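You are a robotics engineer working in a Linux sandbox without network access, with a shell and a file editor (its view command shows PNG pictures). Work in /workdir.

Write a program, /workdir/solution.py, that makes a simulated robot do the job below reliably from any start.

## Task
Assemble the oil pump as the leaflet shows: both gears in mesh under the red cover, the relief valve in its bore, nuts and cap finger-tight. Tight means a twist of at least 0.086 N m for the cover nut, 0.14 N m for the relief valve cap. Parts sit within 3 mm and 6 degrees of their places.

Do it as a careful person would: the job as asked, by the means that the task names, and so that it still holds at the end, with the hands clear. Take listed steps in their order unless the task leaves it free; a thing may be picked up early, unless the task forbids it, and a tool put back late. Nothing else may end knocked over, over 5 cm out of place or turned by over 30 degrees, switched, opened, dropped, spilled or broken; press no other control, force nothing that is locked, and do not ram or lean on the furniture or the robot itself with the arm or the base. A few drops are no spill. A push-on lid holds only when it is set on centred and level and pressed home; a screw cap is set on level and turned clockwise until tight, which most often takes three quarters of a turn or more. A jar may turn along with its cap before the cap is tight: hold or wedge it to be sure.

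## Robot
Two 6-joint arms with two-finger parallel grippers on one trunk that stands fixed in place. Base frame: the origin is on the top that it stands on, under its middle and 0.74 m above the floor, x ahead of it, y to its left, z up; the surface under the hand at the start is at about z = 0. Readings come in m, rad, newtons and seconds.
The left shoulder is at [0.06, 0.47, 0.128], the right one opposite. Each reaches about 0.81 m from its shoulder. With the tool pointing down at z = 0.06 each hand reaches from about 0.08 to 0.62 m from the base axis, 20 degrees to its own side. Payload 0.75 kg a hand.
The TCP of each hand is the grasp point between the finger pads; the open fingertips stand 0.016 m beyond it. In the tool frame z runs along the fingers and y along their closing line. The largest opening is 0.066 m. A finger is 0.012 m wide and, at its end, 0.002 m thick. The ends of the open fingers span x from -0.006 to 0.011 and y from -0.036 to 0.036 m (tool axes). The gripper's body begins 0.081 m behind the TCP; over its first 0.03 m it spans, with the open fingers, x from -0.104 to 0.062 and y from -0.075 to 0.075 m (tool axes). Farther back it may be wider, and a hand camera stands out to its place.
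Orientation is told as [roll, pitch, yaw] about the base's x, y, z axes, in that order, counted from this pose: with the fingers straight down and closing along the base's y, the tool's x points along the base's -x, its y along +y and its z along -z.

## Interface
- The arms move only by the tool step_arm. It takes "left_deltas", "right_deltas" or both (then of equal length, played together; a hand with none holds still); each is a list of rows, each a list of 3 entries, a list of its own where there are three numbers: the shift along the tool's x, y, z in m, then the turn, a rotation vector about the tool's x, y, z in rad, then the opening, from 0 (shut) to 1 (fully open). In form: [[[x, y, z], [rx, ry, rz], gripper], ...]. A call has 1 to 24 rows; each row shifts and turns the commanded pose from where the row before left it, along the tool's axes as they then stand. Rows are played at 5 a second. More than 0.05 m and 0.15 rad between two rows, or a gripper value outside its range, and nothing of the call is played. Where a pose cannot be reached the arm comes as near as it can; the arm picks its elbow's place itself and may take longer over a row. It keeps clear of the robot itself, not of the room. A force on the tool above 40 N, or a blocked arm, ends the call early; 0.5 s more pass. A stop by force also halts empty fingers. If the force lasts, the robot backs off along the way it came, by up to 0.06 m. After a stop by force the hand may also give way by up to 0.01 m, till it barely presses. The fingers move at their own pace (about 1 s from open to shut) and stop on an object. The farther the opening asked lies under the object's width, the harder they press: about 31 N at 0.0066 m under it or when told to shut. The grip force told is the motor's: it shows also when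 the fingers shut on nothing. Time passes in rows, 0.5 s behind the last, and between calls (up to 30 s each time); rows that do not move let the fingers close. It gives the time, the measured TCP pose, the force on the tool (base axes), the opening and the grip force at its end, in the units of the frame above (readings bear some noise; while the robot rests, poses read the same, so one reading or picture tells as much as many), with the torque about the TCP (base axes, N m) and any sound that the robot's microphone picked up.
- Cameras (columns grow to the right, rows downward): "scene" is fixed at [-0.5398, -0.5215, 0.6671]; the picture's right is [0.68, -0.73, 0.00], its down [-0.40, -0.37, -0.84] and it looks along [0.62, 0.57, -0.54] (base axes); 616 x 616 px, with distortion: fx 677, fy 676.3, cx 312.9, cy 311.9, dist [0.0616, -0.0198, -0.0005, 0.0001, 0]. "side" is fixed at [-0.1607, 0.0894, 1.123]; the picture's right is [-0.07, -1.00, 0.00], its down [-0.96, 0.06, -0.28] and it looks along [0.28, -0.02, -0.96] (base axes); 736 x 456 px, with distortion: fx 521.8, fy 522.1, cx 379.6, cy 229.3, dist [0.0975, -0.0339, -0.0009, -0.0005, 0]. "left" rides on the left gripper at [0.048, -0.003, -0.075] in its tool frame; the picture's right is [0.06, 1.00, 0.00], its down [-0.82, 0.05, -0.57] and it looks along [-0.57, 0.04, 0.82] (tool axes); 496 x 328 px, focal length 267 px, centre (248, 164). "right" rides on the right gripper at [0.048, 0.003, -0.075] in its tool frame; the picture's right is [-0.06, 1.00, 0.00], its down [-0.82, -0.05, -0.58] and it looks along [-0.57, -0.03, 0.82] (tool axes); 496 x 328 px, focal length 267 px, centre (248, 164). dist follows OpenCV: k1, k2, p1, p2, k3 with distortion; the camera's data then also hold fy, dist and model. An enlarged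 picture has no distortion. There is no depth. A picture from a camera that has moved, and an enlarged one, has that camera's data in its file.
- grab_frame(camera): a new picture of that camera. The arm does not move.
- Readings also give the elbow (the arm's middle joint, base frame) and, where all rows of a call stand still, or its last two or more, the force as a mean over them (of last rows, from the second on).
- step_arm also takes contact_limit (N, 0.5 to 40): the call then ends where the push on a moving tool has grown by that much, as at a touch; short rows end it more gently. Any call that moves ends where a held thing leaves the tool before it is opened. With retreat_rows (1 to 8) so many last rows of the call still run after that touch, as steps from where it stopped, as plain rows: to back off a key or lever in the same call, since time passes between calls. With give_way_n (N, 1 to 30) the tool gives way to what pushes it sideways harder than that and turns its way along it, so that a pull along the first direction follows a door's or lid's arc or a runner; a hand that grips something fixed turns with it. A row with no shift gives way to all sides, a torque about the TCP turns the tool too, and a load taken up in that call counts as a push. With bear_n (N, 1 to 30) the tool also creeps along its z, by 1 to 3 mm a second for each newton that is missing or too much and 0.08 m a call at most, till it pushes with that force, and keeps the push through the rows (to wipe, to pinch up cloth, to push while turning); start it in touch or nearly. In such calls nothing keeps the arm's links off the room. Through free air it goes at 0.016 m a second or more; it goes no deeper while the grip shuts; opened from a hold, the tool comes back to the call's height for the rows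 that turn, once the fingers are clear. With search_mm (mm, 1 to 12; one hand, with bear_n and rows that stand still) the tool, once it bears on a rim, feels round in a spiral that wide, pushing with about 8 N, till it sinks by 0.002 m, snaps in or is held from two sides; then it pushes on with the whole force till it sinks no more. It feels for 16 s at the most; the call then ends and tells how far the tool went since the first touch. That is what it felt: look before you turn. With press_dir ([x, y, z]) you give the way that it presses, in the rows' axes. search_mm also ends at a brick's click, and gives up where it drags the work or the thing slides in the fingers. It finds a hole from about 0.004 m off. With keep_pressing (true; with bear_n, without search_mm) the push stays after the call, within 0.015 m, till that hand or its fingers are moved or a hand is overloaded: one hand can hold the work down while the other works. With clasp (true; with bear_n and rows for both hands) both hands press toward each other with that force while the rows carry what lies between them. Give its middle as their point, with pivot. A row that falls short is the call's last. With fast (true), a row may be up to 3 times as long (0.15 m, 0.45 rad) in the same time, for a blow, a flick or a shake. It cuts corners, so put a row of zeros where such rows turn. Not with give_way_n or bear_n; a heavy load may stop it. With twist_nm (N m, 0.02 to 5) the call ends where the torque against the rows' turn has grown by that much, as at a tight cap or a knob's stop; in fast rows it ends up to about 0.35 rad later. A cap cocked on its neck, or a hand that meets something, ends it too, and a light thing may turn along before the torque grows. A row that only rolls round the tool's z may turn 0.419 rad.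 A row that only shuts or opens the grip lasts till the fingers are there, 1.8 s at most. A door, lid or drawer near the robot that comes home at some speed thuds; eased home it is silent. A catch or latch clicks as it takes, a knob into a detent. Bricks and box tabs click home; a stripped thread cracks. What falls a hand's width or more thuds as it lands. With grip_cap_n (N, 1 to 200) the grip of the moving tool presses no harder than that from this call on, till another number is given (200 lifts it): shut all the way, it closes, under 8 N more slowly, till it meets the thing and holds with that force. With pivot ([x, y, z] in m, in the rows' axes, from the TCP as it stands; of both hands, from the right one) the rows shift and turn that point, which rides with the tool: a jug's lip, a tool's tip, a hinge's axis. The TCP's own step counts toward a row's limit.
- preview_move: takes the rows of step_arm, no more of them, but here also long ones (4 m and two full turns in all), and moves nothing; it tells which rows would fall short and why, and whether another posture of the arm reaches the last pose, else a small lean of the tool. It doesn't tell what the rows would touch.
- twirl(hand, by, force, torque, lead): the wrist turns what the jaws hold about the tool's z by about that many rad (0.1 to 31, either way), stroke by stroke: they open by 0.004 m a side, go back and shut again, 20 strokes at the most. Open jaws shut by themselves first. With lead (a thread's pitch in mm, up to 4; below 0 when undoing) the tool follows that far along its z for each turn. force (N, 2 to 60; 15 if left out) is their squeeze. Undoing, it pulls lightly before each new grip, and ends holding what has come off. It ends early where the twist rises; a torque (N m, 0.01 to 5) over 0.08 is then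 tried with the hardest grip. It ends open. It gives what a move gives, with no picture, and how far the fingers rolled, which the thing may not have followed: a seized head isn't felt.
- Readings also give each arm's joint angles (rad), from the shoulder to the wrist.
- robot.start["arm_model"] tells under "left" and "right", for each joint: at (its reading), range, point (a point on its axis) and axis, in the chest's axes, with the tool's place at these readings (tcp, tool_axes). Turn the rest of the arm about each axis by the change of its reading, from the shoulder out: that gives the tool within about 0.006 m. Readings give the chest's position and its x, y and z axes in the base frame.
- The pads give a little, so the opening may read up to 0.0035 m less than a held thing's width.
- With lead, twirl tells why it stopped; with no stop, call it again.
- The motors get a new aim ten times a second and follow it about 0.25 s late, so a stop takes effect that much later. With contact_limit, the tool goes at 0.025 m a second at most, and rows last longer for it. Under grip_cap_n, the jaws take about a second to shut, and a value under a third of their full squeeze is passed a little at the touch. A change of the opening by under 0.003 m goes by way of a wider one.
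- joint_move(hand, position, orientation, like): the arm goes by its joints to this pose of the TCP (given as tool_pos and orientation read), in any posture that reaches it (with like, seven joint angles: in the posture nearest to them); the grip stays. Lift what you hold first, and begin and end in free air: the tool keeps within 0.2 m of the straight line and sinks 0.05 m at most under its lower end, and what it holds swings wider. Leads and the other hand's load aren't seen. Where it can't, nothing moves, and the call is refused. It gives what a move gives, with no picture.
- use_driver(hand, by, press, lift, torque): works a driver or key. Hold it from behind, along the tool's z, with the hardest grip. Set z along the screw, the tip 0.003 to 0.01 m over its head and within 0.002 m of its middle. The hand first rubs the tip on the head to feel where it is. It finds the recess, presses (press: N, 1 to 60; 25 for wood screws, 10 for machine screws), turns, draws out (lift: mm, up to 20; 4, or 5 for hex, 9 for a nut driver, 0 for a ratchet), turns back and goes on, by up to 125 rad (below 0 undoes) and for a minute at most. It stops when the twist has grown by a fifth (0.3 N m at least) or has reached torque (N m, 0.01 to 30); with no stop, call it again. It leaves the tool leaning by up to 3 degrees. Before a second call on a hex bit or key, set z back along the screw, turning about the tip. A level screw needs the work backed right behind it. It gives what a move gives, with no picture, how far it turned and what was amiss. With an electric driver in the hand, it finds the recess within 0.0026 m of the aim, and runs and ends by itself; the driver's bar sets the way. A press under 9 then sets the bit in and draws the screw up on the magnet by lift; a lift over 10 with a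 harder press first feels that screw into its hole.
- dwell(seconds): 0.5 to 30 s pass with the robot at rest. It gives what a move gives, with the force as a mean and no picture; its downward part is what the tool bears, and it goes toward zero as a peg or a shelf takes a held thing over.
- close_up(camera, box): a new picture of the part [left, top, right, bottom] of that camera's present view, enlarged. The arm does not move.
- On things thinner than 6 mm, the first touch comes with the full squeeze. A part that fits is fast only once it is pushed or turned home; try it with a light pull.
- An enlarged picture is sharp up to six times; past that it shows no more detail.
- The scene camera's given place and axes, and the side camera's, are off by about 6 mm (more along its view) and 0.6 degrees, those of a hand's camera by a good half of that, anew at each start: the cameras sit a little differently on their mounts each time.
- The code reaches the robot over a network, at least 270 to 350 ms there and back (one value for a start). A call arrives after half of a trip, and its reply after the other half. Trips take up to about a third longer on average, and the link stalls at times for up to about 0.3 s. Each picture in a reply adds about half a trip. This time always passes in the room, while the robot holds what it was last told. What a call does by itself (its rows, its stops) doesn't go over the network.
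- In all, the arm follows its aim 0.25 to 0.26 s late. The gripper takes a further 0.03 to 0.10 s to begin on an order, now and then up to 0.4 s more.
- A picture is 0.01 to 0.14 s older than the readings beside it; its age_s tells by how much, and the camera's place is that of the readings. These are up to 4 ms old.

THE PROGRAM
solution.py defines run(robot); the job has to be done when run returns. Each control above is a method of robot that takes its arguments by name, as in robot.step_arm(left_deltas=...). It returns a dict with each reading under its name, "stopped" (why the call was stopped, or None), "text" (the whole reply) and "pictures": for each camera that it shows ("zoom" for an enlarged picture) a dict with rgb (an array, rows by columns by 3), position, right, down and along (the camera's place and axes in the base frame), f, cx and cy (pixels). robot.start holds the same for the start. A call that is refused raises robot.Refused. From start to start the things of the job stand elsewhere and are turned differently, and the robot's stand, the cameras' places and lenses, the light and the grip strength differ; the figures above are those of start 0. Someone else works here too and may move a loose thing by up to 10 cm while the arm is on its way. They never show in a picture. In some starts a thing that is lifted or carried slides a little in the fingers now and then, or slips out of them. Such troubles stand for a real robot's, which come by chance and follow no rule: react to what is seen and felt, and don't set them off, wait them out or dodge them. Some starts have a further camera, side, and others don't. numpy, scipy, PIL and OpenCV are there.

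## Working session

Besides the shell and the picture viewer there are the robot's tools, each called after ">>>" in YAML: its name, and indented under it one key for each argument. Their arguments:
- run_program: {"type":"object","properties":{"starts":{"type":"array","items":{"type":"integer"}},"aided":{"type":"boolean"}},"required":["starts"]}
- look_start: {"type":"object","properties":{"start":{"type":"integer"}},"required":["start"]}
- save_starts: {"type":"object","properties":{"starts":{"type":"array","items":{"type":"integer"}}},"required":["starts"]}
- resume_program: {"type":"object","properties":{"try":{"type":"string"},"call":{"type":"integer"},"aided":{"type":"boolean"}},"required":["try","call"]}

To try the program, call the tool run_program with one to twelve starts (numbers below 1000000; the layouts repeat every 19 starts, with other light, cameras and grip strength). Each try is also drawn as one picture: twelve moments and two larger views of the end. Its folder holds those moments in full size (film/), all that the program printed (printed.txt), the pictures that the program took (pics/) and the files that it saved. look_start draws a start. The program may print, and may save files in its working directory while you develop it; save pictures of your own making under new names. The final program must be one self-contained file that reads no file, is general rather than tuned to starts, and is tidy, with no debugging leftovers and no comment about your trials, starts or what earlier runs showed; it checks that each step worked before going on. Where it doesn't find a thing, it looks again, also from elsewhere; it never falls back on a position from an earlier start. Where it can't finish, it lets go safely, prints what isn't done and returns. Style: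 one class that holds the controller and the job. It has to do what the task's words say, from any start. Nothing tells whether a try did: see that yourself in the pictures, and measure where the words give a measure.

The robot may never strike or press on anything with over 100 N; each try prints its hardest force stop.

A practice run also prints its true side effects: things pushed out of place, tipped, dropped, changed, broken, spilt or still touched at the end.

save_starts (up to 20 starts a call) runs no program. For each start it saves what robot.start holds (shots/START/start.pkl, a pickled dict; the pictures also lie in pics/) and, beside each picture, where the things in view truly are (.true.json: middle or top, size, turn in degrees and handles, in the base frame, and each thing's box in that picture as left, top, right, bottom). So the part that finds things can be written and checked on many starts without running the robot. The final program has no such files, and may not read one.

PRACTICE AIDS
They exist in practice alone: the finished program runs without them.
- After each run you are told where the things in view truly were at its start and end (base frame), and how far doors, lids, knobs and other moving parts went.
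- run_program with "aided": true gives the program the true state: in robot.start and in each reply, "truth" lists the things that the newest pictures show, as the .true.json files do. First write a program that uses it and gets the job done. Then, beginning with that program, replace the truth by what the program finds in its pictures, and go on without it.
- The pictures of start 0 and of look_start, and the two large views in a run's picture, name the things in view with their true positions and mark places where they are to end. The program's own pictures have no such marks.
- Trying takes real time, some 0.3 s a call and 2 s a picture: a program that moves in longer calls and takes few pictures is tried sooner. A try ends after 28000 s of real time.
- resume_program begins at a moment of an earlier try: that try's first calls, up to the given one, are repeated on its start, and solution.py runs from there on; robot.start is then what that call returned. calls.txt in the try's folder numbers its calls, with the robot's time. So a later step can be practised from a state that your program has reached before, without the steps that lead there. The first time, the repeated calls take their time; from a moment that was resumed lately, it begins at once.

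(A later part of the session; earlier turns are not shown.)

```bash
cd /workdir && cat src/e_find.py src/f_bench.py
```

```text
# ------------------------------------------------------------- finding things

def sheet(x, up):
    """A point of the leaflet's face, by its x and its share of the way up."""
    return np.array([x, -96 + 139 * up, 265 * up])


def leaflet_shape():
    s = Shape('white', 1, 2 * np.pi, 4)
    for up in (0, 0.32, 0.61, 1):
        s.line(sheet(-210, up), sheet(210, up))
    for x, top in ((-210, 1), (0, 0.9), (210, 1)):
        s.line(sheet(x, 0), sheet(x, top))
    return s


LEAFLET = leaflet_shape()
LEAFLET_POINTS = np.array([point for x in np.linspace(-210, 210, 29) for up in np.linspace(0, 1, 21)
                           for point in (sheet(x, up), (x, 192 * up - 96, 0))])
WHOLE_VIEW = None
BENCH_CELLS = np.mgrid[-60:450:10, -540:541:10, 0:1].reshape(3, -1).T.astype(float)


def colour_masks(view):
    """Sort the pixels by how they differ from the green bench around them."""
    r, g, b = cv2.split(np.log(cv2.GaussianBlur(view.rgb.astype(np.float32), (0, 0), 1.0) + 6))
    tones = np.dstack([r - g, b - g, g])
    u, v = view.project(BENCH_CELLS[view.open_to(BENCH_CELLS)]).astype(int).T
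    samples = tones[v, u] if len(u) > 20 else tones[::8, ::8].reshape(-1, 3)
    tones -= np.median(samples[samples[:, 0] <= np.percentile(samples[:, 0], 40)], axis=0)
    green = cv2.erode(np.float32((tones[..., 0] < 0.15) & (tones[..., 1] < 0.2)), None, iterations=2)
    window = (int(60 * view.scale(view.on_plane(view.size / 2, 0))) + 9,) * 2
    tones -= cv2.blur(tones * green[..., None], window) / (cv2.blur(green, window)[..., None] + 0.01)
    red, blue, light = cv2.split(tones)
    masks = {'red': (red > 0.65) & (red + 1.2 * blue > 0.4),
             'brass': (red > 0.3) & (blue < -0.15) & (red + 1.2 * blue <= 0.4),
             'blue': blue > 0.25,
             'white': (red > 0.15) & (light > 0.15) & (red < 0.65),
             'thing': (red + 0.1 * np.abs(light) > 0.13) | (blue > 0.2)}
    masks['grey'] = masks['thing'] & ~(masks['red'] | masks['brass'] | masks['blue'])
    return masks


def find_leaflet(view):
    """Match the leaflet, by its white rim and its three red drawings."""
    masks = colour_masks(view)
    white, red = (cv2.blur(masks[name].astype(np.float32), (5, 5)) for name in ('white', 'red'))
    probes = [(red, x, up, 4) for x, up in ((150, 0.78), (-100, 0.19), (100, 0.13))]
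    for rim, weight in ((-10, 1), (14, -1)):
        probes += [(white, x, up, weight) for x in (-180, -30, 30, 180) for up in (-rim / 300, 1 + rim / 300)]
        probes += [(white, side * (210 + rim), up, weight) for side in (1, -1) for up in (0.1, 0.28, 0.45, 0.75)]
    cells = np.mgrid[-800:900:8, -900:900:8].transpose(1, 2, 0).astype(float)
    maps = [weight * cv2.remap(mask, view.project(np.insert(cells, 2, 265 * up, 2)).astype(np.float32),
                               None, cv2.INTER_LINEAR) for mask, _, up, weight in probes]
    tries = []
    for yaw in np.arange(0, 360, 3) * DEG:
        offsets = (apply(upright(0, 0, 0, yaw), [sheet(*probe[1:3]) for probe in probes]) / 8).round().astype(int)
        total = sum(m[35 + i:i - 35, 35 + j:j - 35] for m, (i, j, _) in zip(maps, offsets))
        i, j = np.unravel_index(total.argmax(), total.shape)
        tries.append((total.max(), upright(*cells[i + 35, j + 35], 0, yaw)))
    score, T = max(tries, key=lambda t: t[0])
    match = refine(LEAFLET, T, [view], [20, 20, 8, 0.01, 0.01, 0.1], (16, 10, 6, 4))
    match.score = score  #DBG
    return match if score > 10 else Match(T)


def blots(view, mask):
    """The patches of a mask that nothing known explains: their middles and sizes in pixels."""
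    mask = cv2.morphologyEx(np.uint8(mask), cv2.MORPH_OPEN, np.ones((3, 3), np.uint8))
    pixels = np.argwhere(mask[::2, ::2])[:, ::-1] * 2
    points = view.on_plane(pixels, -0.5)
    keep = ((points > BENCH_CELLS.min(0) - 20) & (points < BENCH_CELLS.max(0) + 20)).all(1)
    keep[keep] = view.open_to(points[keep])
    left = np.zeros_like(mask[::2, ::2])
    left[tuple(pixels[keep].T[::-1] // 2)] = 1
    _, _, stats, middles = cv2.connectedComponentsWithStats(cv2.erode(left, np.ones((2, 2), np.uint8)))
    found = []
    for (*_, width, height, count), pixel in zip(stats[1:], 2 * middles[1:] - 1):
        area = 4 * (count + width + height)
        if area > 40 * view.scale(view.on_plane(pixel, 10)) ** 2 and count > 0.22 * width * height:
            found.append((pixel, area))
    return sorted(found, key=lambda blot: -blot[1])


def overlap(view, masks, shape, T):
    """How well a shape at T covers pixels of its colour, with none round it, and how many."""
    corners = view.project(apply(T, shape.edges[::5, :3]))
    step = int(np.ptp(corners, axis=0).max() / 40) + 1
    left, top = np.maximum(corners.min(0) - 7 * step, 0).astype(int)
    right, bottom = np.minimum(corners.max(0) + 7 * step, view.size).astype(int)
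    if right <= left or bottom <= top:
        return 0.0, 0.0
    v, u = np.mgrid[top:bottom:step, left:right:step]
    eye = view.T[:3, 3]
    points = eye + view.rays(np.c_[u.ravel(), v.ravel()]) * np.linalg.norm(apply(T, EZ * shape.height / 2) - eye)
    seen = view.open_to(points).reshape(u.shape)
    inside = shape.hides(apply(inv(T), 2 * points - eye), apply(inv(T), eye)).reshape(u.shape)
    away = cv2.distanceTransform(np.uint8(~inside), cv2.DIST_L2, 3)
    rim, filled = seen & (away > 1.5) & (away < 6), (masks['thing'][v, u] * 1.0 + masks[shape.colour][v, u]) / 2
    if (seen & inside).sum() <= 0.6 * inside.sum() or not rim.any():
        return 0.0, 0.0
    return filled[seen & inside].mean() - filled[rim].mean(), filled[seen & inside].sum() * step ** 2


def recognise(view, ray, parts):
    """The part that best explains the thing along a ray, and its match; None if none does."""
    masks, pixel = colour_masks(view), view.project(view.T[:3, 3] + 100 * ray)
    best = -np.inf, None, None
    for part, tilt in [(part, tilt) for part in parts for tilt in RESTS.get(part.kind, [0])]:
        shape, tries = part.shape, []
        period = 2 * np.pi if tilt % 180 else shape.period
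        for yaw in np.arange(0, period + 0.01, min(4 / shape.reach, 0.17)):
            T = part.resting(tilt, yaw)
            height = part.middle(T)[2]
            guess = upright(*view.on_plane(pixel, height)[:2]) @ T
            score, shift = view.slide(shape, guess, 6 + shape.reach / 2, 0.4 + shape.reach / 60)
            tries.append((score, upright(*view.on_plane(pixel + shift, height)[:2]) @ T))
        for score, T in sorted(tries, key=lambda t: -t[0])[:2]:
            match = locate(view, shape, T, 3, 1.3 if tilt else 0) if score > 0.17 else Match(T)
            if match.share > 0.57 and abs(tilt_of(match.T) - tilt * DEG) < 0.25:
                fill, area = overlap(view, masks, shape, match.T)
                merit = 2 * score + match.share + fill
                rank = merit + np.log(match.share * match.count * (area + 1) ** 2) - tilt / 600
                match.parts = score, match.share, fill, merit  #DBG
                if merit > 1.8 and score > 0.2 and rank > best[0]:
                    best = rank, part, match
    return best[1:]


# ---------------------------------------------------------- model of the bench

# Where each kind can be gripped: x and z of the pads' middle, width, turn between grips, cost.
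GEAR_GRIPS = [(0, 43, 13, 18, 0), (0, 25, 41, 36, 40), (0, 7, 13, 18, 50)]
GRIPS = {'drive': GEAR_GRIPS, 'idler': GEAR_GRIPS,
         'cover': [(2, 8, 56.5, 180, 0), (POCKET_X, 20.5, 22, 15, 25)],
         'nut': [(0, 8, 14, 10, 0), (0, 1, 19, 15, 45)],
         'plunger': [(0, 32.5, 6.4, 15, 0), (0, 9, 13.6, 15, 30)],
         'spring': [(0, 24, 12, 15, 0), (0, 14, 12, 15, 30)],
         'cap': [(0, 20, 27, 10, 0), (0, 6, 27, 30, 30)]}
PAD_Z = 11.0
# Each thread's pitch, the length over which it runs down, and the twist that counts as tight.
THREADS = {'nut': (1.2, 7.2, 0.086), 'cap': (1.5, 6.0, 0.14)}
# The leaflet's steps: the part, its seat in the body's frame, how far over that it begins to engage.
STEPS = [('drive', upright(-POCKET_X, 0, POCKET_Z - TEETH_Z0), 22),
         ('idler', upright(POCKET_X, 0, POCKET_Z - TEETH_Z0), 22),
         ('cover', upright(0, 0, DECK_Z), 34),
         ('nut', upright(STUD_X, 0, DECK_Z + COVER_Z), 15),
         ('nut', upright(-STUD_X, 0, DECK_Z + COVER_Z), 15),
         ('plunger', upright(0, TOWER_Y, 34), 24),
         ('spring', upright(0, TOWER_Y, 48), 22),
         ('cap', upright(0, TOWER_Y, 48), 29)]


def tube(radius, start, end):
    """Points on the surface of a column."""
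    centres = np.linspace(start, end, int(np.linalg.norm(np.subtract(end, start)) / 15) + 2)
    circle = np.pad(ring(radius, corners=int(radius / 2.5) + 4), ((0, 0), (0, 1)))
    return (centres[:, None] + circle).reshape(-1, 3)


class Grip:
    """A pose G of the tool in a part's frame."""

    def __init__(self, G, width, cost=0.0):
        self.G, self.width, self.cost = G, width, cost
        self.wide = min(width + 12, FULL_GAP)


def grips_of(part, leans, dearest=np.inf):
    """The grips, leaning by these degrees, in which the fingers touch with their pads alone."""
    pads, grips = pose((0 if part.kind in THREADS else -3, 0, -PAD_Z)), []
    for x, z, across, step, cost in GRIPS[part.kind]:
        for turn, lean in itertools.product(range(0, 360, step), leans):
            skew = abs(wrap(turn, 60)) if part.kind in THREADS and z > 2 else 0
            width = across * np.cos((30 - skew) * DEG) / np.cos(30 * DEG)
            G = upright(x, 0, z, turn * DEG) @ pose(rotation=rot(EY * lean * DEG) @ DOWN) @ pads
            inside = (FINGER[0].outside(apply(inv(G @ side), part.cloud)).max(1).min() < 0
                      for side in finger_poses(width + 1))
            if cost + 40 * bool(skew) <= dearest and not any(inside):
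                grips.append(Grip(G, width, cost + 40 * bool(skew) + 20 * bool(lean) + 0.5 * abs(lean)))
    return grips


class Bench:
    """What stands on the bench, and the poses and routes that keep clear of it."""

    def __init__(self, arms):
        self.arms = arms
        self.parts = [Part(kind) for kind in [*SHAPES, 'nut']]
        self.body = self.parts[0]
        self.fixtures = {}  # points on the things that stay, and the margin to keep from them
        self.screens = []   # the same things as solids that block the view
        self.letdowns = []  # the arms and tool poses with which a try has failed
        self.set_fixture('foot', tube(48, (0, 0, 0), (0, 0, 60)), 7)
        self.set_fixture('trunk', tube(22, (0, 0, 60), (-125, 0, 460)), 7)
        for arm, (radius, height) in itertools.product(arms, ((100, 12), (62, 85), (38, 160))):
            self.set_fixture((arm.name, radius), tube(radius, arm.base, arm.base + height * EZ), 6)

    def set_fixture(self, name, points, margin):
        self.fixtures[name] = points, margin
        self.screens = [(Solid(corners), np.eye(4)) for corners, _ in self.fixtures.values()]

    def known(self, but=()):
        return [part for part in self.parts if part.T is not None and part not in but]

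    def obstacles(self, but=()):
        """Points on everything except these parts, and the margin to keep from each."""
        clouds = list(self.fixtures.values())
        clouds += [(apply(part.T, part.cloud), 0 if part.seat is not None or part is self.body else 2)
                   for part in self.known(but)]
        return np.vstack([np.c_[points, np.full(len(points), margin)] for points, margin in clouds])

    def clearance(self, arm, T, gap, obstacles, load=None):
        """The room left round the gripper at tool pose T, and round the load in it."""
        solids = arm.solids(T, gap) + ([(load.solid, T @ arm.hold)] if load else [])
        near = obstacles[np.linalg.norm(obstacles[:, :3] - apply(T, -80 * EZ), axis=1) < 190]
        room = min(apply(T, corners_of(((-104, 62), (-26, 26), (-75,)), ((0,), (-75, 75), (-81,))))[:, 2].min() - 6, 40)
        tips = apply(T, corners_of(((-1.5, 8.6), (-gap / 2 - 2, gap / 2 + 2), (TIP_Z,))))[:, 2].min()
        room = min(room, 5 * tips)
        for solid, at in solids if len(near) else ():
            room = min(room, (solid.outside(apply(inv(at), near[:, :3])).max(1) - near[:, 3]).min())
        return room

    def pose_cost(self, arm, T, gap, obstacles, approach):
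        """How awkward it is to come to tool pose T from another; infinite if it cannot be done."""
        q, before = arm.solve(T), arm.solve(approach)
        if q is None or before is None or min(q[2], before[2]) < 0.75:
            return np.inf
        leeway = min(map(arm.leeway, (q, (q + before) / 2, before))) - 3
        room = self.clearance(arm, T, gap, obstacles)
        if min(room, leeway) < 0:
            return np.inf
        high = obstacles[obstacles[:, 3] > 2]
        roomy = min(self.clearance(arm, at, gap, high) for at in (T, approach))
        reach = np.linalg.norm((backed(T, 200)[:3, 3] - arm.base)[:2])
        facing = 0 if self.body.T is None or apart(T, self.body.T) > 70 else (inv(T) @ self.body.T)[0, 3]
        letdowns = sum(other is arm and np.linalg.norm(between(T, at) * (1, 1, 1, 40, 40, 40)) < 20
                       for other, at in self.letdowns)
        faults = (4 * (5 - room), 0.5 * (25 - roomy), 2 * (12 - leeway), 0.15 * (reach - 480),
                  0.15 * (190 - reach), 20 * (abs(q[5]) - 2.6), 30 * (0.6 - q[4]), abs(q[5]),
                  2 * arm.overhang(before), 0.1 * facing + 7, 15 * letdowns)
        return np.maximum(faults, 0).sum() if roomy > 0 else np.inf

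    def lifted(self, arm, T, height):
        """The joint angles for a pose over T, drawn in or out as far as the reach demands."""
        outward = unit((T[:3, 3] - arm.base) * (1, 1, 0))
        options = []
        for shift in (0, -20, 20, -45, 45, -80, 80):
            q = arm.solve(pose(outward * shift + EZ * height) @ T)
            if q is not None and q[2] > 0.6 and arm.leeway(q) > 2:
                options.append(q)
                if not arm.overhang(q) or height < 50:
                    break
        return min(options, key=arm.overhang, default=None)

    @staticmethod
    def stride(a, b):
        """The number of rows that it takes from one set of joint angles to another."""
        change = np.abs(b - a)
        return max(np.linalg.norm(change[:3] * (15, 13, 11)), 7.5 * (change[0] + change[3] + change[5]), 7 * change[4])

    def route(self, arm, goal):
        """Joint waypoints from where the arm is to the goal that keep clear of everything."""
        obstacles = self.obstacles([arm.held])
        gap = max(arm.gap, arm.opening)
        start, end = arm.tool(), arm.tool(goal)

        def room(q):
            T = arm.tool(q)
            lowest = apply(T @ arm.hold, arm.held.cloud)[:, 2].min() if arm.held else T[2, 3] - TIP_Z
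            return min(lowest, arm.leeway(q), self.clearance(arm, T, gap, obstacles, arm.held))

        def clear(a, b):
            key = a.tobytes() + b.tobytes()
            if key not in checked:
                steps = np.linspace(a, b, int(2 * self.stride(a, b)) + 2)
                checked[key] = all(room(q) > min(12, *[r - 2 + 3 * self.stride(q, e) for e, r in ends])
                                   for q in steps)
            return checked[key]

        checked, ends = {}, [(q, room(q)) for q in (arm.q, goal)]
        ups, downs = ([q] + [self.lifted(arm, T, h) for h in (35, 75, 120, 190)]
                      for q, T in ((arm.q, start), (goal, end)))
        random = np.random.default_rng(0)
        for detours in (0, 12, 60):
            vias = [] if detours else [None]
            while len(vias) < detours:
                place = start[:3, 3] + random.random() * (end - start)[:3, 3] + random.normal(0, 90, 3)
                place[0], place[2] = np.clip(place[0], 0, 420), random.uniform(130, 280)
                via = arm.solve(pose(place, DOWN))
                if via is not None:
                    via[5] = arm.q[5] + (goal - arm.q)[5] * random.choice([0, 1, random.uniform(-0.5, 1.5)])
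                    vias += [via] * int(abs(via[5]) < 3)
            routes = [[q for q in (arm.q, up, via, down, goal) if q is not None]
                      for up, via, down in itertools.product(ups, vias, downs)]
            overhangs = {id(q): arm.overhang(q) / 4 for q in ups + vias + downs if q is not None}
            for waypoints in sorted(routes, key=lambda r: sum(map(self.stride, r, r[1:])) + max(overhangs[id(q)] for q in r)):
                if all(map(clear, waypoints, waypoints[1:])):
                    return waypoints
        return None

    def lookouts(self):
        """Poses high over the bench: the arm, the tool's pose and the cells that its camera sees."""
        obstacles, found = self.obstacles(), []
        for arm, bearing, reach, yaw in itertools.product(self.arms, (5, 30, 55, 80), (275, 380), range(0, 360, 45)):
            place = arm.base + rot(-EZ * np.sign(arm.base[1]) * bearing * DEG) @ (reach, 0, 230)
            T = upright(*place, yaw * DEG) @ pose(rotation=DOWN)
            if self.pose_cost(arm, T, FULL_GAP, obstacles, T) < 10:
                view = View(arm.picture, T @ arm.lens(), arm.solids(T, FULL_GAP)[:4] + self.screens)
                near = np.linalg.norm(BENCH_CELLS - view.T[:3, 3], axis=1) < 480
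                found.append((arm, T, near & view.open_to(BENCH_CELLS) & view.open_to(BENCH_CELLS + 70 * EZ)))
        return found

    def cheapest(self, part, arms, grips, source, targets, rise):
        """The best (cost, arm, grip, target) for taking a part from a pose, or from the hand."""
        obstacles, costs = self.obstacles([part]), {}

        def cost(arm, T, gap, approach):
            key = arm.name, gap, (T * (20, 20, 20, 1) + 0.123).round().astype(int).tobytes()
            if key not in costs:
                costs[key] = self.pose_cost(arm, T, gap, obstacles, approach) if T[2, 2] < -0.4 else np.inf
            return costs[key]

        best = np.inf, None, None, None
        for grip, arm in itertools.product(sorted(grips, key=lambda grip: grip.cost), arms):
            taking = grip.cost
            if source is not None and taking < best[0]:
                T = source @ grip.G
                taking += cost(arm, T, grip.wide, backed(T, 35)) + 40 * abs(T[2, 1]) if abs(T[2, 1]) < 0.7 else np.inf
            for target in targets if taking < best[0] else ():
                T = target @ grip.G
                total = taking + cost(arm, T, grip.width + 6, raised(T, rise))
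                if total < best[0]:
                    best = total, arm, grip, target
        return best

    def free_spots(self, part, tilt):
        """Poses for setting a part down in the open, handy for its own side and for the body's."""
        low = self.obstacles([part])
        spots = np.mgrid[80:241:20, -300:301:20].reshape(2, -1).T
        room = cKDTree(low[low[:, 2] < 120, :2]).query(spots)[0] - np.ptp(part.box, axis=1)[:3 if tilt else 2].max() / 2
        cost = np.where(room < 14, np.inf, 0.03 * np.linalg.norm(spots - part.T[:2, 3], axis=1) - np.minimum(room, 50))
        for T in (part.T, self.body.T):
            base = min((arm.base[:2] for arm in self.arms), key=lambda base: np.linalg.norm(base - T[:2, 3]))
            reach = np.linalg.norm(spots - base, axis=1)
            cost += np.maximum(np.abs(reach - 360) - 80, 0) ** 2 / 200
        chosen = []
        while len(chosen) < 4 and cost.min() < np.inf:
            chosen.append(spots[cost.argmin()])
            cost[np.linalg.norm(spots - chosen[-1], axis=1) < 45] = np.inf
        return [upright(*spot) @ part.resting(tilt, yaw) for spot in chosen for yaw in np.arange(12) * 30 * DEG]
```

```bash
cd /workdir && sed -n 1,330p src/g_job.py
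```

```text
# ------------------------------------------------------------------- the job

class Setback(Exception):
    """A step did not work as planned."""


class PumpAssembly:
    """Drives the robot through the leaflet's steps."""

    def __init__(self, robot):
        self.robot = robot
        self.arms = [Arm(name, robot.start) for name in ('left', 'right')]
        self.watchers = [Camera(name, robot.start) for name in ('side', 'scene')
                         if name in robot.start['pictures']]
        self.calibration = Calibration(self.arms + self.watchers)
        self.bench = Bench(self.arms)
        self.body = self.bench.body
        self.fitted = []
        self.attempt = None  # the arm and the tool pose of the try in hand
        self.to_turn = 0.0   # the angle that the thread in work is expected to run yet

    # ---- moving

    def order(self, control, **arguments):
        try:
            reply = getattr(self.robot, control)(**arguments)
        except self.robot.Refused as refusal:
            for arm in self.arms:
                arm.command, arm.adrift = arm.q + arm.lead(arm.q), True
            raise Setback(f'{control} was refused: {refusal}') from None
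        for arm in self.arms:
            arm.read(reply)
        self.reply = reply  #DBG
        return reply

    def anchor(self, arm):
        """Set the command afresh, since rows only tell changes of it; needs free air."""
        arm.command = arm.balance(arm.q)
        T = arm.chain(arm.command)[0]
        self.order('joint_move', hand=arm.name, position=(T[:3, 3] / 1000).tolist(),
                   orientation=Rotation.from_matrix(T[:3, :3] @ DOWN).as_euler('xyz').tolist(),
                   like=np.insert(arm.q, 2, 0).tolist())
        arm.adrift = False

    def send(self, arm, commands, **options):
        """Play joint commands as rows, splitting those that are too long."""
        rows, at = [], arm.chain(arm.command)[0]
        for command in commands:
            step = between(at, arm.chain(command)[0])
            rolls = np.array_equal(command[:5], arm.command[:5])
            turn = abs(command[5] - arm.command[5]) / 0.41 if rolls else np.linalg.norm(step[3:]) / 0.145
            pieces = int(max(np.linalg.norm(step[:3]) / 46, turn)) + 1
            for q in np.linspace(arm.command, command, pieces + 1)[1:]:
                to = arm.chain(q)[0]
                step, at = between(np.eye(4), inv(at) @ to), to
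                step[:5] *= not rolls
                rows.append([(step[:3] / 1000).tolist(), step[3:].tolist(), arm.opening / FULL_GAP])
            arm.command = command
        for first in range(0, len(rows), 24):
            reply = self.order('step_arm', **{arm.name + '_deltas': rows[first:first + 24]}, **options)
            if reply['stopped']:
                arm.command, arm.adrift = arm.q, True
                if not options:
                    raise Setback(f"the {arm.name} arm was stopped: {reply['stopped']}")
                break
        return reply

    def follow(self, arm, waypoints, pace=1.0):
        """Ease through joint waypoints, leading each joint by its friction, and learn that lead."""
        run = np.r_[0, np.cumsum(list(map(Bench.stride, waypoints, waypoints[1:])))]
        count = int(run[-1] / pace) + 3
        speed = np.minimum(np.minimum(np.arange(1, count + 1) / 2, (np.arange(count, 0, -1) / 3) ** 2), 1)
        marks = np.cumsum(speed) / speed.sum() * run[-1]
        path = np.column_stack([np.interp(marks, run, joint) for joint in np.transpose(waypoints)])
        moving = np.ptp(waypoints, axis=0) > arm.LEAST_STEP
        commands, last = [], arm.q
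        for q in path:
            arm.way = np.where(moving & (q != last), np.sign(q - last), arm.way)
            commands.append(np.where(moving, q + arm.lead(q), arm.command))
            last = q
        q0 = arm.q  #DBG
        self.send(arm, commands)
        self.moves.append((arm.name, self.reply['time_s'], q0, last, arm.q, arm.command, arm.way, moving, arm.gravity(last), arm.held and arm.held.kind))  #DBG
        short = np.where(moving, last - arm.q, 0)
        if np.abs(short).max() > 0.05:
            arm.command = arm.q + arm.lead(arm.q)
            raise Setback(f'the {arm.name} arm fell short')
        for way, trim in arm.trim.items():
            trim += np.where(arm.way == way, 0.35, 0.15) * short
            np.clip(trim, -0.025, 0.025, out=trim)

    def glide(self, arm, T, pace=0.5):
        """Move the tool along a straight line."""
        start = arm.tool()
        step = between(start, T)
        pieces = int(np.linalg.norm(step[:3]) / 8) + 1
        waypoints = [arm.solve(nudged(start, step * (k + 1) / pieces)) for k in range(pieces)]
        if any(q is None or abs(q[5] - arm.q[5]) > np.pi for q in waypoints):
            raise Setback(f'a pose is out of the reach of the {arm.name} arm')
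        self.follow(arm, [arm.q] + waypoints, pace)

    def settle(self, arm, T, tolerance):
        """Glide to T and correct till the tool is within tolerance of it."""
        for _ in range(4):
            miss = between(arm.tool(), T)
            if np.linalg.norm(miss * (1, 1, 0.3, 25, 25, 15)) < tolerance:
                break
            self.glide(arm, T)
        self.log('settle', _, between(arm.tool(), T) * K)  #DBG

    def travel(self, arm, T):
        """Take the tool to T by a clear route, once the other arm is out of the way."""
        for other in self.arms:
            if other is not arm:
                self.park(other)
        self.go(arm, T)

    def go(self, arm, T):
        if arm.adrift:
            self.anchor(arm)
        goal = arm.solve(T)
        waypoints = None if goal is None else self.bench.route(arm, goal)
        if waypoints is None:
            raise Setback(f'the {arm.name} arm has no clear way')
        arm.parked = False
        self.follow(arm, waypoints)
        self.log('travel', arm.name, len(waypoints), T[:3, 3], between(arm.tool(), T) * K)  #DBG

    def hover(self, arm, T, height):
        """Travel to a pose over T."""
        q = self.bench.lifted(arm, T, height)
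        if q is None:
            raise Setback(f'a pose is out of the reach of the {arm.name} arm')
        self.travel(arm, arm.tool(q))

    def park(self, arm):
        if not arm.parked:
            self.go(arm, pose(arm.base + (270, 0, 170), DOWN))
            arm.parked = True

    def lower(self, arm, T, step=5.0):
        """Go down to T step by step; returns by how much something held the tool up."""
        trim = copy.deepcopy(arm.trim)
        left = (arm.tool() - T)[2, 3]
        while left > 0.8:
            drop = min(step, left)
            self.glide(arm, raised(T, left - drop))
            gone = left - (arm.tool() - T)[2, 3]
            left -= gone
            self.log('lower', between(arm.tool(), T) * K, self.reply[arm.name + '_ft_force'])  #DBG
            if gone < 0.3 * drop:
                arm.trim = trim
                break
        return left

    def set_fingers(self, arm, opening):
        arm.opening = min(opening, FULL_GAP)
        self.send(arm, [arm.balance(arm.q)])

    # ---- looking

    def close_up(self, camera, T, box, but=None):
        """An enlarged view of a box given in the frame T."""
        whole = View(camera.picture, camera.eye(camera.q))
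        flat = np.clip((whole.project(apply(T, corners_of(box))) - whole.centre) / whole.f, -1, 1) if box is not WHOLE_VIEW else np.array([[-1.0, -1], [1, 1]])
        flat *= 1 + camera.picture.get('dist', [0])[0] * (flat ** 2).sum(1, keepdims=True)
        pixels = np.clip(flat * whole.f + whole.centre, 0, whole.size)
        size = whole.size * np.clip((np.ptp(pixels, axis=0) / whole.size).max(), 1 / 6, 1)
        corner = np.clip((pixels.min(0) + pixels.max(0) - size) / 2, 0, whole.size - size)
        reply = self.robot.close_up(camera=camera.name, box=[int(v) for v in np.r_[corner, corner + size]])
        self.note(reply)  #DBG
        return View(reply['pictures']['zoom'], whole.T, self.blockers(camera, but))

    def blockers(self, camera, but=None):
        """What may hide things from a camera, other than this part and those fitted to it."""
        parts = [(part.shape, part.T) for part in self.bench.known([but] + self.fitted)]
        hands = [solid for arm in self.arms for solid in arm.solids(arm.tool(), arm.gap)[:4 if arm is camera else None]]
        return hands + self.bench.screens + parts

    def view_of(self, camera, part, margin):
        self.update_places()
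        return self.close_up(camera, part.T, part.box + (-margin, margin), part)

    def find_fingers(self, arm):
        """Learn where the camera sits on the hand from how it sees the open fingers."""
        shape = fingers_shape(arm.gap)
        view = View(arm.picture, arm.lens())
        _, shift = view.slide(shape, np.eye(4), 8, 0.4)
        guess = pose(view.T[:3, :2] @ shift / view.scale(np.zeros(3)))
        match = refine(shape, guess, [view], [4, 4, 4, 0.01, 0.01, 0.01], (3, 2, 1, 0.6, 0.4, 0.3))
        self.log('fingers', match.share)  #DBG
        if match.share > 0.8:
            self.calibration.add_fingers(arm, match)

    def update_places(self):
        for part in self.bench.parts:
            if part.seat is not None:
                part.T = None if self.body.T is None else self.body.T @ part.seat
        for arm in self.arms:
            if arm.held:
                arm.held.T = arm.tool() @ arm.hold

    def take_in(self, camera, part, view, match):
        """Place a part by its match; one that stands upright also calibrates the camera."""
        if tilt_of(match.T) > 0.3:
            ray = part.middle(match.T) - view.T[:3, 3]
            afloat = apply(match.T, part.cloud)[:, 2].min()
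            part.T, part.landmark = pose(-ray * afloat / ray[2]) @ match.T, None
            return
        size = 2 if 'rack' in part.kind else part.shape.reach
        part.landmark = self.calibration.add(camera, view.T, match, size, part.landmark)
        for other in self.bench.parts:
            if other.landmark is not None:
                other.T = self.calibration.landmark(other.landmark)
        self.update_places()
        view.T, view.blockers = camera.eye(camera.q), self.blockers(camera, part)
        part.T = refine(part.shape, part.T, [view], [2, 2, 0.3, 1e-4, 1e-4, 0.03], (1, 0.5, 0.3)).T
        self.update_places()

    def spot(self, camera, part):
        """Measure a part that rests on the bench; False if it is in plain view no longer."""
        doubt = np.array([9, 9, 6, 0, 0, 0.03])
        if part.landmark is not None:
            doubt = np.sqrt(np.diag(self.calibration.expected(camera, part.landmark)))
        span = 3 * doubt[:2].max() + 8
        view = self.view_of(camera, part, span)
        if len(view.outline(part.shape, part.T)[0]) < 80:
            self.log('HIDDEN', part.kind)  #DBG
            return True
        turn = 0.55 if part.shape.reach < 30 else 3 * doubt[5] + 0.05
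        match = locate(view, part.shape, part.T, 8, turn / 2)
        if match.share < 0.72:
            wider = locate(view, part.shape, part.T, span, turn, 2.5 * doubt[2])
            match = max(match, wider, key=lambda match: match.share)
        seen = match.share > 0.58 and match.count > 60 and abs(tilt_of(match.T) - tilt_of(part.T)) < 0.25
        if seen:
            self.take_in(camera, part, view, match)
        self.show(('look_' if seen else 'lost_') + part.kind, view, part, match)  #DBG
        return seen

    def look(self, arm, part):
        """Measure a part from close by, and search for it if it is no longer there."""
        if not self.spot(arm, part):
            self.search(part, arm)
            raise Setback(f'the {part.kind} was not where it had been')

    def look_in_hand(self, arm):
        """Measure how the held part sits in the fingers."""
        part = arm.held
        if arm.gap < arm.width - 4:
            raise Setback(f'the {part.kind} has left the fingers')
        view = self.view_of(arm, part, 12)
        local, spans = view.moved(inv(arm.tool())), (2, 1.2, 0.6, 0.4, 0.3)
        match = refine(part.shape, arm.hold, [local], [2, 0.5, 0.7, 0.02, 0.1, 0.05], spans)
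        if match.share < arm.hold_share - 0.07:
            slid = [pose((x, 0, PAD_Z + z), rot(EY * swing)) @ pose(-EZ * PAD_Z) @ arm.hold
                    for x in (-3, 0, 3) for z in range(-2, 13) for swing in np.arange(-4, 5) * 0.08]
            slid.sort(key=lambda T: -local.slide(part.shape, T, 0, 0.5)[0])
            for guess in slid[:5]:
                other = refine(part.shape, guess, [local], [1, 0.5, 4, 0.02, 0.2, 0.05], spans, arm.hold)
                match = other if other.share > match.share + 0.02 else match
        self.log('hold change', between(arm.hold, match.T) * K, 'gap', arm.gap)  #DBG
        arm.hold, arm.hold_share = match.T, max(match.share, 0.75)
        self.update_places()
        self.show('held_' + part.kind, view, part, match)  #DBG

    def look_on_body(self, arm, part, aside=0.3, upward=3.0):
        """A part's pose in the body's frame, within this leeway of its seat; None if it is not there."""
        view = self.view_of(arm, part, 10)
        guess = locate(view, part.shape, part.T, 7, 12 / part.shape.reach).T
        eye, leeway = view.T[:3, 3], np.array([aside, aside, upward])
        ray = (part.middle(guess) - eye) / leeway
        depth = ray @ ((part.middle(part.T) - part.middle(guess)) / leeway) / (ray @ ray)
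        match = refine(part.shape, pose(ray * leeway * depth) @ guess, [view], [*leeway, 0.02, 0.02, 1],
                       (1.2, 0.6, 0.4, 0.3), upright(*part.T[:3, 3], yaw_of(guess)))
        found = inv(self.body.T) @ match.T
        self.log('on body', between(part.seat, found) * K, match.share)  #DBG
        self.show('onbody_' + part.kind, view, part, match)  #DBG
        there = match.share > 0.55 and apart(found, part.seat) < 2.5 + aside and tilt_of(found) < 0.12
        return found if there else None

    # ---- searching

    def loose_parts(self):
        return [part for part in self.bench.parts if part.seat is None and all(arm.held is not part for arm in self.arms)]

    def scan(self, camera, box):
        """Look over a piece of the bench and take in the parts whose places are not known."""
        view = self.close_up(camera, np.eye(4), box)
        masks = colour_masks(view)
        for colour in ('red', 'brass', 'blue', 'grey'):
            for pixel, area in blots(view, masks[colour])[:12]:
                place = view.on_plane(pixel, 10)
                size = area / view.scale(place) ** 2
                suspects = [part for part in self.loose_parts() if part.shape.colour == colour
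                            and 0.12 < size / np.prod(np.sort(np.ptp(part.box, axis=1))[1:]) < 1.8]
                if all(part.T is not None for part in suspects) or not view.open_to(view.on_plane([pixel], -0.5))[0]:
                    continue
                reach = max(part.shape.reach for part in suspects) + 35
                zoom = self.close_up(camera, pose(place), ((-reach, reach), (-reach, reach), (0,)))
                like, match = recognise(zoom, view.rays(pixel), {part.kind: part for part in suspects}.values())
                if like:
                    part = min((part for part in suspects if part.kind == like.kind),
                               key=lambda part: 20 if part.T is None else apart(part.T, match.T))
                    self.take_in(camera, part, zoom, match)
                    self.show('found_' + part.kind, zoom, part, match)  #DBG
                    self.log('found by', camera.name, np.array(match.parts))  #DBG
                    view.T, view.blockers = camera.eye(camera.q), self.blockers(camera)

    def scan_from_afar(self, wanted):
        """Scan the bench through the fixed cameras, piece by piece, till the wanted parts are found."""
        for camera, y in itertools.product(self.watchers, (0, 325, -325)):
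            if any(part.T is None for part in wanted):
                self.scan(camera, ((-50, 420), (y - 215, y + 215), (0,)))

    def look_out(self, arm, T):
        """From a high pose, calibrate the arm on the parts that are known and scan for the others."""
        arm.opening = arm.opening if arm.held else FULL_GAP
        self.travel(arm, T)
        marks = [part for part in self.bench.known() if part.landmark is not None and 'rack' not in part.kind]
        for part in sorted(marks, key=lambda part: -part.shape.reach):
            view = View(arm.picture, arm.eye(arm.q), self.blockers(arm, part))
            if view.open_to(apply(part.T, part.cloud)).mean() > 0.8 and view.scale(part.T[:3, 3]) > 0.6:
                self.spot(arm, part)
        if len(self.bench.known()) < len(self.bench.parts):
            self.scan(arm, WHOLE_VIEW)

    def search(self, part, arm=None):
        """Find a part anew: as the cameras stand, then from lookouts, nearest to its last place first."""
        weights = np.ones(len(BENCH_CELLS))
```

```bash
cd /workdir && sed -n 330,620p src/g_job.py
```

```text
        weights = np.ones(len(BENCH_CELLS))
        if part.T is not None:
            weights += 20 * (np.linalg.norm(BENCH_CELLS[:, :2] - part.T[:2, 3], axis=1) < 130)
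        self.log('SEARCH', part.kind)  #DBG
        part.T = part.landmark = part.seat = None
        self.update_places()
        if arm:
            self.scan(arm, WHOLE_VIEW)
        self.scan_from_afar([part])
        lookouts = self.bench.lookouts() if part.T is None else []
        for _ in range(10):
            if part.T is not None:
                return
            arm, T, cells = max(lookouts, key=lambda lookout: weights[lookout[2]].sum() / (1 + bool(lookout[0].held)))
            weights[cells] *= 0.1
            self.look_out(arm, T)
            self.scan_from_afar([part])
        raise Setback(f'the {part.kind} cannot be found')

    def place_leaflet(self, margin):
        """Find the leaflet's stand, which the hands have to keep clear of by this margin."""
        for camera in self.watchers:
            match = find_leaflet(self.close_up(camera, np.eye(4), WHOLE_VIEW))
            self.log('LEAFLET', camera.name, match.share, match.T[:3, 3], yaw_of(match.T) / DEG)  #DBG
            if match.share > 0.45:
                self.bench.set_fixture('leaflet', apply(match.T, LEAFLET_POINTS), margin)
                return

    def survey(self):
        """Find the leaflet and the parts, and calibrate both arms on them."""
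        self.place_leaflet(25)
        for arm in self.arms:
            self.find_fingers(arm)
            self.park(arm)
        self.scan_from_afar(self.bench.parts)
        lookouts = self.bench.lookouts()
        for arm in self.arms:
            own = [lookout for lookout in lookouts if lookout[0] is arm]
            for _ in range(2):
                weights = np.ones(len(BENCH_CELLS))
                for part in self.bench.known():
                    reach = part.shape.reach * ('rack' not in part.kind) + 25
                    weights += 30 * (np.linalg.norm(BENCH_CELLS[:, :2] - part.T[:2, 3], axis=1) < reach)
                _, T, _ = max(own, key=lambda lookout: weights[lookout[2]].sum())
                self.look_out(arm, T)
                own = [lookout for lookout in own if lookout[1][:3, 0] @ T[:3, 0] < 0.1]
        self.park(self.arms[-1])
        self.place_leaflet(7)

    # ---- handling

    def pick(self, arm, part, grip):
        arm.opening, self.attempt = FULL_GAP, (arm, part.T @ grip.G)
        clear = TIP_Z - apply(inv(grip.G), part.cloud)[:, 2].min()
        self.hover(arm, backed(part.T @ grip.G, clear + 35), 10)
        self.look(arm, part)
        arm.opening = grip.wide
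        for _ in range(3):
            self.settle(arm, backed(part.T @ grip.G, clear + 5), 1.5)
            self.look(arm, part)
            if apart(inv(arm.tool()) @ part.T @ grip.G, np.eye(4)) < 3:
                break
        self.settle(arm, part.T @ grip.G, 0.8)
        self.set_fingers(arm, 0)
        self.log('gap', arm.gap, 'force', self.reply[arm.name + '_grasp_force'])  #DBG
        arm.held, arm.hold, arm.width, part.landmark = part, inv(arm.tool()) @ part.T, grip.width, None
        if not -3.5 < arm.gap - grip.width < 1:
            self.let_go(arm)
            raise Setback(f'the fingers did not close well on the {part.kind}')
        arm.hold_share = 0.75
        self.look_in_hand(arm)
        self.glide(arm, raised(backed(arm.tool(), 15), 10))
        self.look_in_hand(arm)

    def let_go(self, arm):
        """Open the fingers a little, draw back clear and open them fully."""
        self.update_places()
        arm.held = None
        self.set_fingers(arm, max(arm.gap, arm.width) + 7)
        self.glide(arm, backed(arm.tool(), 35))
        self.set_fingers(arm, FULL_GAP)

    def put_down(self, arm):
        """Set the held part down on a free spot, as nearly upright as the grip allows."""
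        part, grips = arm.held, [Grip(inv(arm.hold), arm.width)]
        for tilt in RESTS.get(part.kind, [0]):
            target = self.bench.cheapest(part, [arm], grips, None, self.bench.free_spots(part, tilt), 35)[3]
            if target is not None:
                break
        else:
            raise Setback(f'there is no room to set the {part.kind} down')
        self.log('PUT DOWN', part.kind, tilt, target[:3, 3])  #DBG
        self.hover(arm, target @ inv(arm.hold), 15)
        self.look_in_hand(arm)
        self.lower(arm, raised(target, -2) @ inv(arm.hold), 4)
        self.let_go(arm)
        self.look(arm, part)

    def insert(self, arm, seat, engage, enough):
        """Hold the part true over its seat and lower it; tells whether it came near enough."""
        self.attempt = arm, self.body.T @ seat @ inv(arm.hold)
        self.hover(arm, self.body.T @ seat @ inv(arm.hold), engage + 27)
        for attempt in range(4):
            self.look_in_hand(arm)
            self.look(arm, self.body)
            T = self.body.T @ seat @ inv(arm.hold)
            if attempt and apart(arm.tool(), T) < 3:
                break
            self.settle(arm, raised(T, engage + (5 if apart(arm.tool(), T) < 8 else 27)), 1.5)
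        for _ in range(3):
            self.settle(arm, raised(T, engage + 2.5), 0.7)
            short = self.lower(arm, raised(T, -1), 3 if arm.held.kind in THREADS else 5) - 1
            self.log('SHORT', arm.held.kind, short)  #DBG
            if short < enough:
                return True
            self.body.landmark = None
            self.glide(arm, raised(arm.tool(), engage + 7 - short))
            self.look_in_hand(arm)
            self.look(arm, self.body)
            T = self.body.T @ seat @ inv(arm.hold)
        return False

    # ---- the leaflet's steps

    def seats_for(self, kind, seat):
        """The turns of a seat that are as good as each other; the idler's teeth meet the drive's gaps."""
        first, step = 0, 360 if kind == 'cover' else 15
        if kind == 'idler':
            first, step = 18 - yaw_of(self.fitted[0].seat) / DEG, 36
        return [self.body.T @ seat @ upright(0, 0, 0, (first + turn) * DEG) for turn in range(0, 360, step)]

    def choose_grip(self, part, seats, rise):
        """An arm and a grip that take the part to its seat, or else to a better place on the bench."""
        lying = round(tilt_of(part.T) / DEG)
        any_grip = grips_of(part, [lean for lean in range(-180, 180, 12) if abs(abs(lean) - lying) < 62])
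        options = [(seats, rise, grips_of(part, (0, 15, -15), 25))]
        options += [(self.bench.free_spots(part, tilt), 35, any_grip)
                    for tilt in RESTS.get(part.kind, [0]) if tilt < lying + 12]
        for targets, height, grips in options:
            cost, arm, grip, _ = self.bench.cheapest(part, self.arms, grips, part.T, targets, height)
            self.log('PLAN', part.kind, cost, arm and arm.name, grip and grip.cost, targets is seats)  #DBG
            if arm:
                return arm, grip
        raise Setback(f'no hand can take the {part.kind}')

    def place(self, part, seat, engage):
        """One try at getting a part onto its seat; tells whether it is there."""
        for thing in (self.body, part):
            if thing.T is None:
                self.search(thing)
        arm = next((arm for arm in self.arms if arm.held), None)
        if arm is None:
            arm, grip = self.choose_grip(part, self.seats_for(part.kind, seat), engage + 27)
            self.pick(arm, part, grip)
        seats = self.seats_for(part.kind, seat) if arm.hold[2, 2] < -0.9 else []
        target = self.bench.cheapest(part, [arm], [Grip(inv(arm.hold), arm.width)], None, seats, engage + 20)[3]
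        if target is None:
            self.put_down(arm)
            return False
        seat = inv(self.body.T) @ target
        rest = THREADS[part.kind][1] if part.kind in THREADS else 0
        if not self.insert(arm, seat, engage, rest + 2.5 if rest else 6):
            raise Setback(f'the {part.kind} did not go in')
        part.seat = raised(seat, rest)
        self.let_go(arm)
        self.look(arm, self.body)
        found = self.look_on_body(arm, part)
        if found is None or (found - part.seat)[2, 3] > 3.5:
            part.seat = None
            raise Setback(f'the {part.kind} is not on its seat')
        part.seat = upright(*part.seat[:3, 3], yaw_of(found))
        return True

    def sweep(self, part):
        """The arm, the first tool pose and the angle of the best stroke for turning a part."""
        obstacles, grip = self.bench.obstacles([part]), grips_of(part, [0], 0)[0]
        poses = [upright(*part.T[:3, 3], -k * 6 * DEG) @ grip.G for k in range(60)]
        best = np.inf, None, None, None
        for arm in self.arms:
            costs = [self.bench.pose_cost(arm, T, 1.16 * grip.width + 4, obstacles, raised(T, 35)) for T in poses]
            rolls = [arm.solve(T)[5] if cost < np.inf else 0 for T, cost in zip(poses, costs)]
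            for first, flats in itertools.product(range(60), range(1, 6)):
                span = np.arange(first - 1, first + 10 * flats + 1) % 60
                cost = np.take(costs, span).mean() + 0.2 * np.take(costs, span).max() + 80 / flats
                if cost < best[0] and np.abs(np.diff(np.take(rolls, span))).max() < 1:
                    best = cost, arm, poses[first], flats * np.pi / 3
        if best[1] is None:
            raise Setback(f'no hand can turn the {part.kind}')
        self.log('SWEEP', best[0], best[1].name, best[3] / DEG)  #DBG
        return best[1:]

    def roll(self, arm, angle, rows, **options):
        """Turn the hand clockwise about its own axis; returns the twist that resists it."""
        way = -np.sign(arm.chain(arm.q)[2][5, 2]) * np.eye(6)[5]
        self.send(arm, [arm.command + way * angle * (k + 1) / rows for k in range(rows)], **options)
        return arm.torque[2]

    def screw(self, part, seat):
        """Run a nut or the cap down stroke by stroke; tells whether it is down and tight."""
        pitch, _, tight = THREADS[part.kind]
        arm, first, whole = self.sweep(part)
        self.attempt, grips = (arm, first), grips_of(part, [0], 0)
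        arm.width = grips[0].width
        loose = arm.opening = 1.16 * arm.width + 4
        self.hover(arm, first, 25)
        self.look(arm, self.body)
        for count in range(int(50 / whole) + 3):
            found = self.look_on_body(arm, part, 3.0, 0.3)
            if found is None:
                raise Setback(f'the {part.kind} is not on its thread')
            self.body.T, self.body.landmark = self.body.T @ upright(*(found - seat)[:2, 3]), None
            part.seat = upright(*part.seat[:3, 3], yaw_of(found))
            late, T = min((((yaw_of(first) - yaw_of(T) + 0.1) % (2 * np.pi) - 0.1, T) for T in
                           (raised(self.body.T, 0.5) @ part.seat @ grip.G for grip in grips)),
                          key=lambda option: option[0])
            stroke = whole - late + 0.06
            if not count:
                self.settle(arm, raised(T, 12), 1.5)
            self.settle(arm, T, 0.8)
            self.set_fingers(arm, 0)
            self.log('regrip', arm.gap, between(arm.tool(), T) * K)  #DBG
            if not -3.5 < arm.gap - arm.width < 1:
                raise Setback(f'the fingers did not close well on the {part.kind}')
            self.send(arm, [arm.command + np.eye(6)[1] * (0.008 if count else 0.022)])
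            swift = np.clip(self.to_turn - 2.0, 0, stroke)
            twist = self.roll(arm, swift, int(swift / 0.32) + 1, twist_nm=0.2) if swift else 0
            self.log('swift', swift, 'to turn', self.to_turn - swift, 'twist', twist, self.reply['stopped'], between(arm.tool(), T)[:3])  #DBG
            turned = swift
            while turned < stroke - 0.01 and twist < tight + 0.12:
                step = min(0.13, stroke - turned)
                turned += step
                twist = self.roll(arm, step, 2)
                if twist >= tight + 0.12:
                    twist = np.mean([self.roll(arm, 0, 1) for _ in range(3)])
                self.log('inch', self.to_turn - turned, 'twist', twist, 'lag', (arm.command - arm.q)[5], 'gap', arm.gap)  #DBG
            self.to_turn -= turned
            height = seat[2, 3] + max(self.to_turn, 0) / (2 * np.pi) * pitch
            part.seat = upright(*seat[:2, 3], height, yaw_of(part.seat) - turned)
            if twist >= tight + 0.12:
                break
            self.set_fingers(arm, loose)
            self.roll(arm, -whole, 1)
        self.let_go(arm)
        self.look(arm, self.body)
        found = self.look_on_body(arm, part)
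        return found is not None and (found - seat)[2, 3] < 2 and twist >= tight + 0.12

    def recover(self):
        """After a setback, bring the hands clear and give up the place of a part that has fallen."""
        for arm in self.arms:
            if arm.held and arm.gap < arm.width - 4:
                part = arm.held
                self.let_go(arm)
                self.search(part, arm)
            elif not arm.held and arm.opening < FULL_GAP:
                self.let_go(arm)

    def persist(self, action, *arguments):
        """Repeat an action till it tells of success, recovering from setbacks."""
        trouble = None
        for _ in range(14):
            try:
                if trouble:
                    self.recover()
                trouble = None
                if action(*arguments):
                    return
            except Setback as setback:
                trouble = setback
                self.bench.letdowns += [self.attempt] if self.attempt else []
                self.attempt = None
                self.log('SETBACK', setback)  #DBG
        raise trouble or Setback('it did not work after several tries')

    def assemble(self):
        if not self.calibration.sightings:  #DBG
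          self.survey()
        self.state('surveyed')  #DBG
        for kind, seat, engage in STEPS[len(self.fitted):]:
            part = next(part for part in self.bench.parts if part.kind == kind and part not in self.fitted)
            self.persist(self.place, part, seat, engage)
            if kind in THREADS and not getattr(self, 'skip', 0):
                self.to_turn = 2 * np.pi * THREADS[kind][1] / THREADS[kind][0]
                self.persist(self.screw, part, seat)
            self.fitted.append(part)
            self.body.shape.riders += ((part.shape, part.seat),)
            self.state('DONE ' + kind)  #DBG
```

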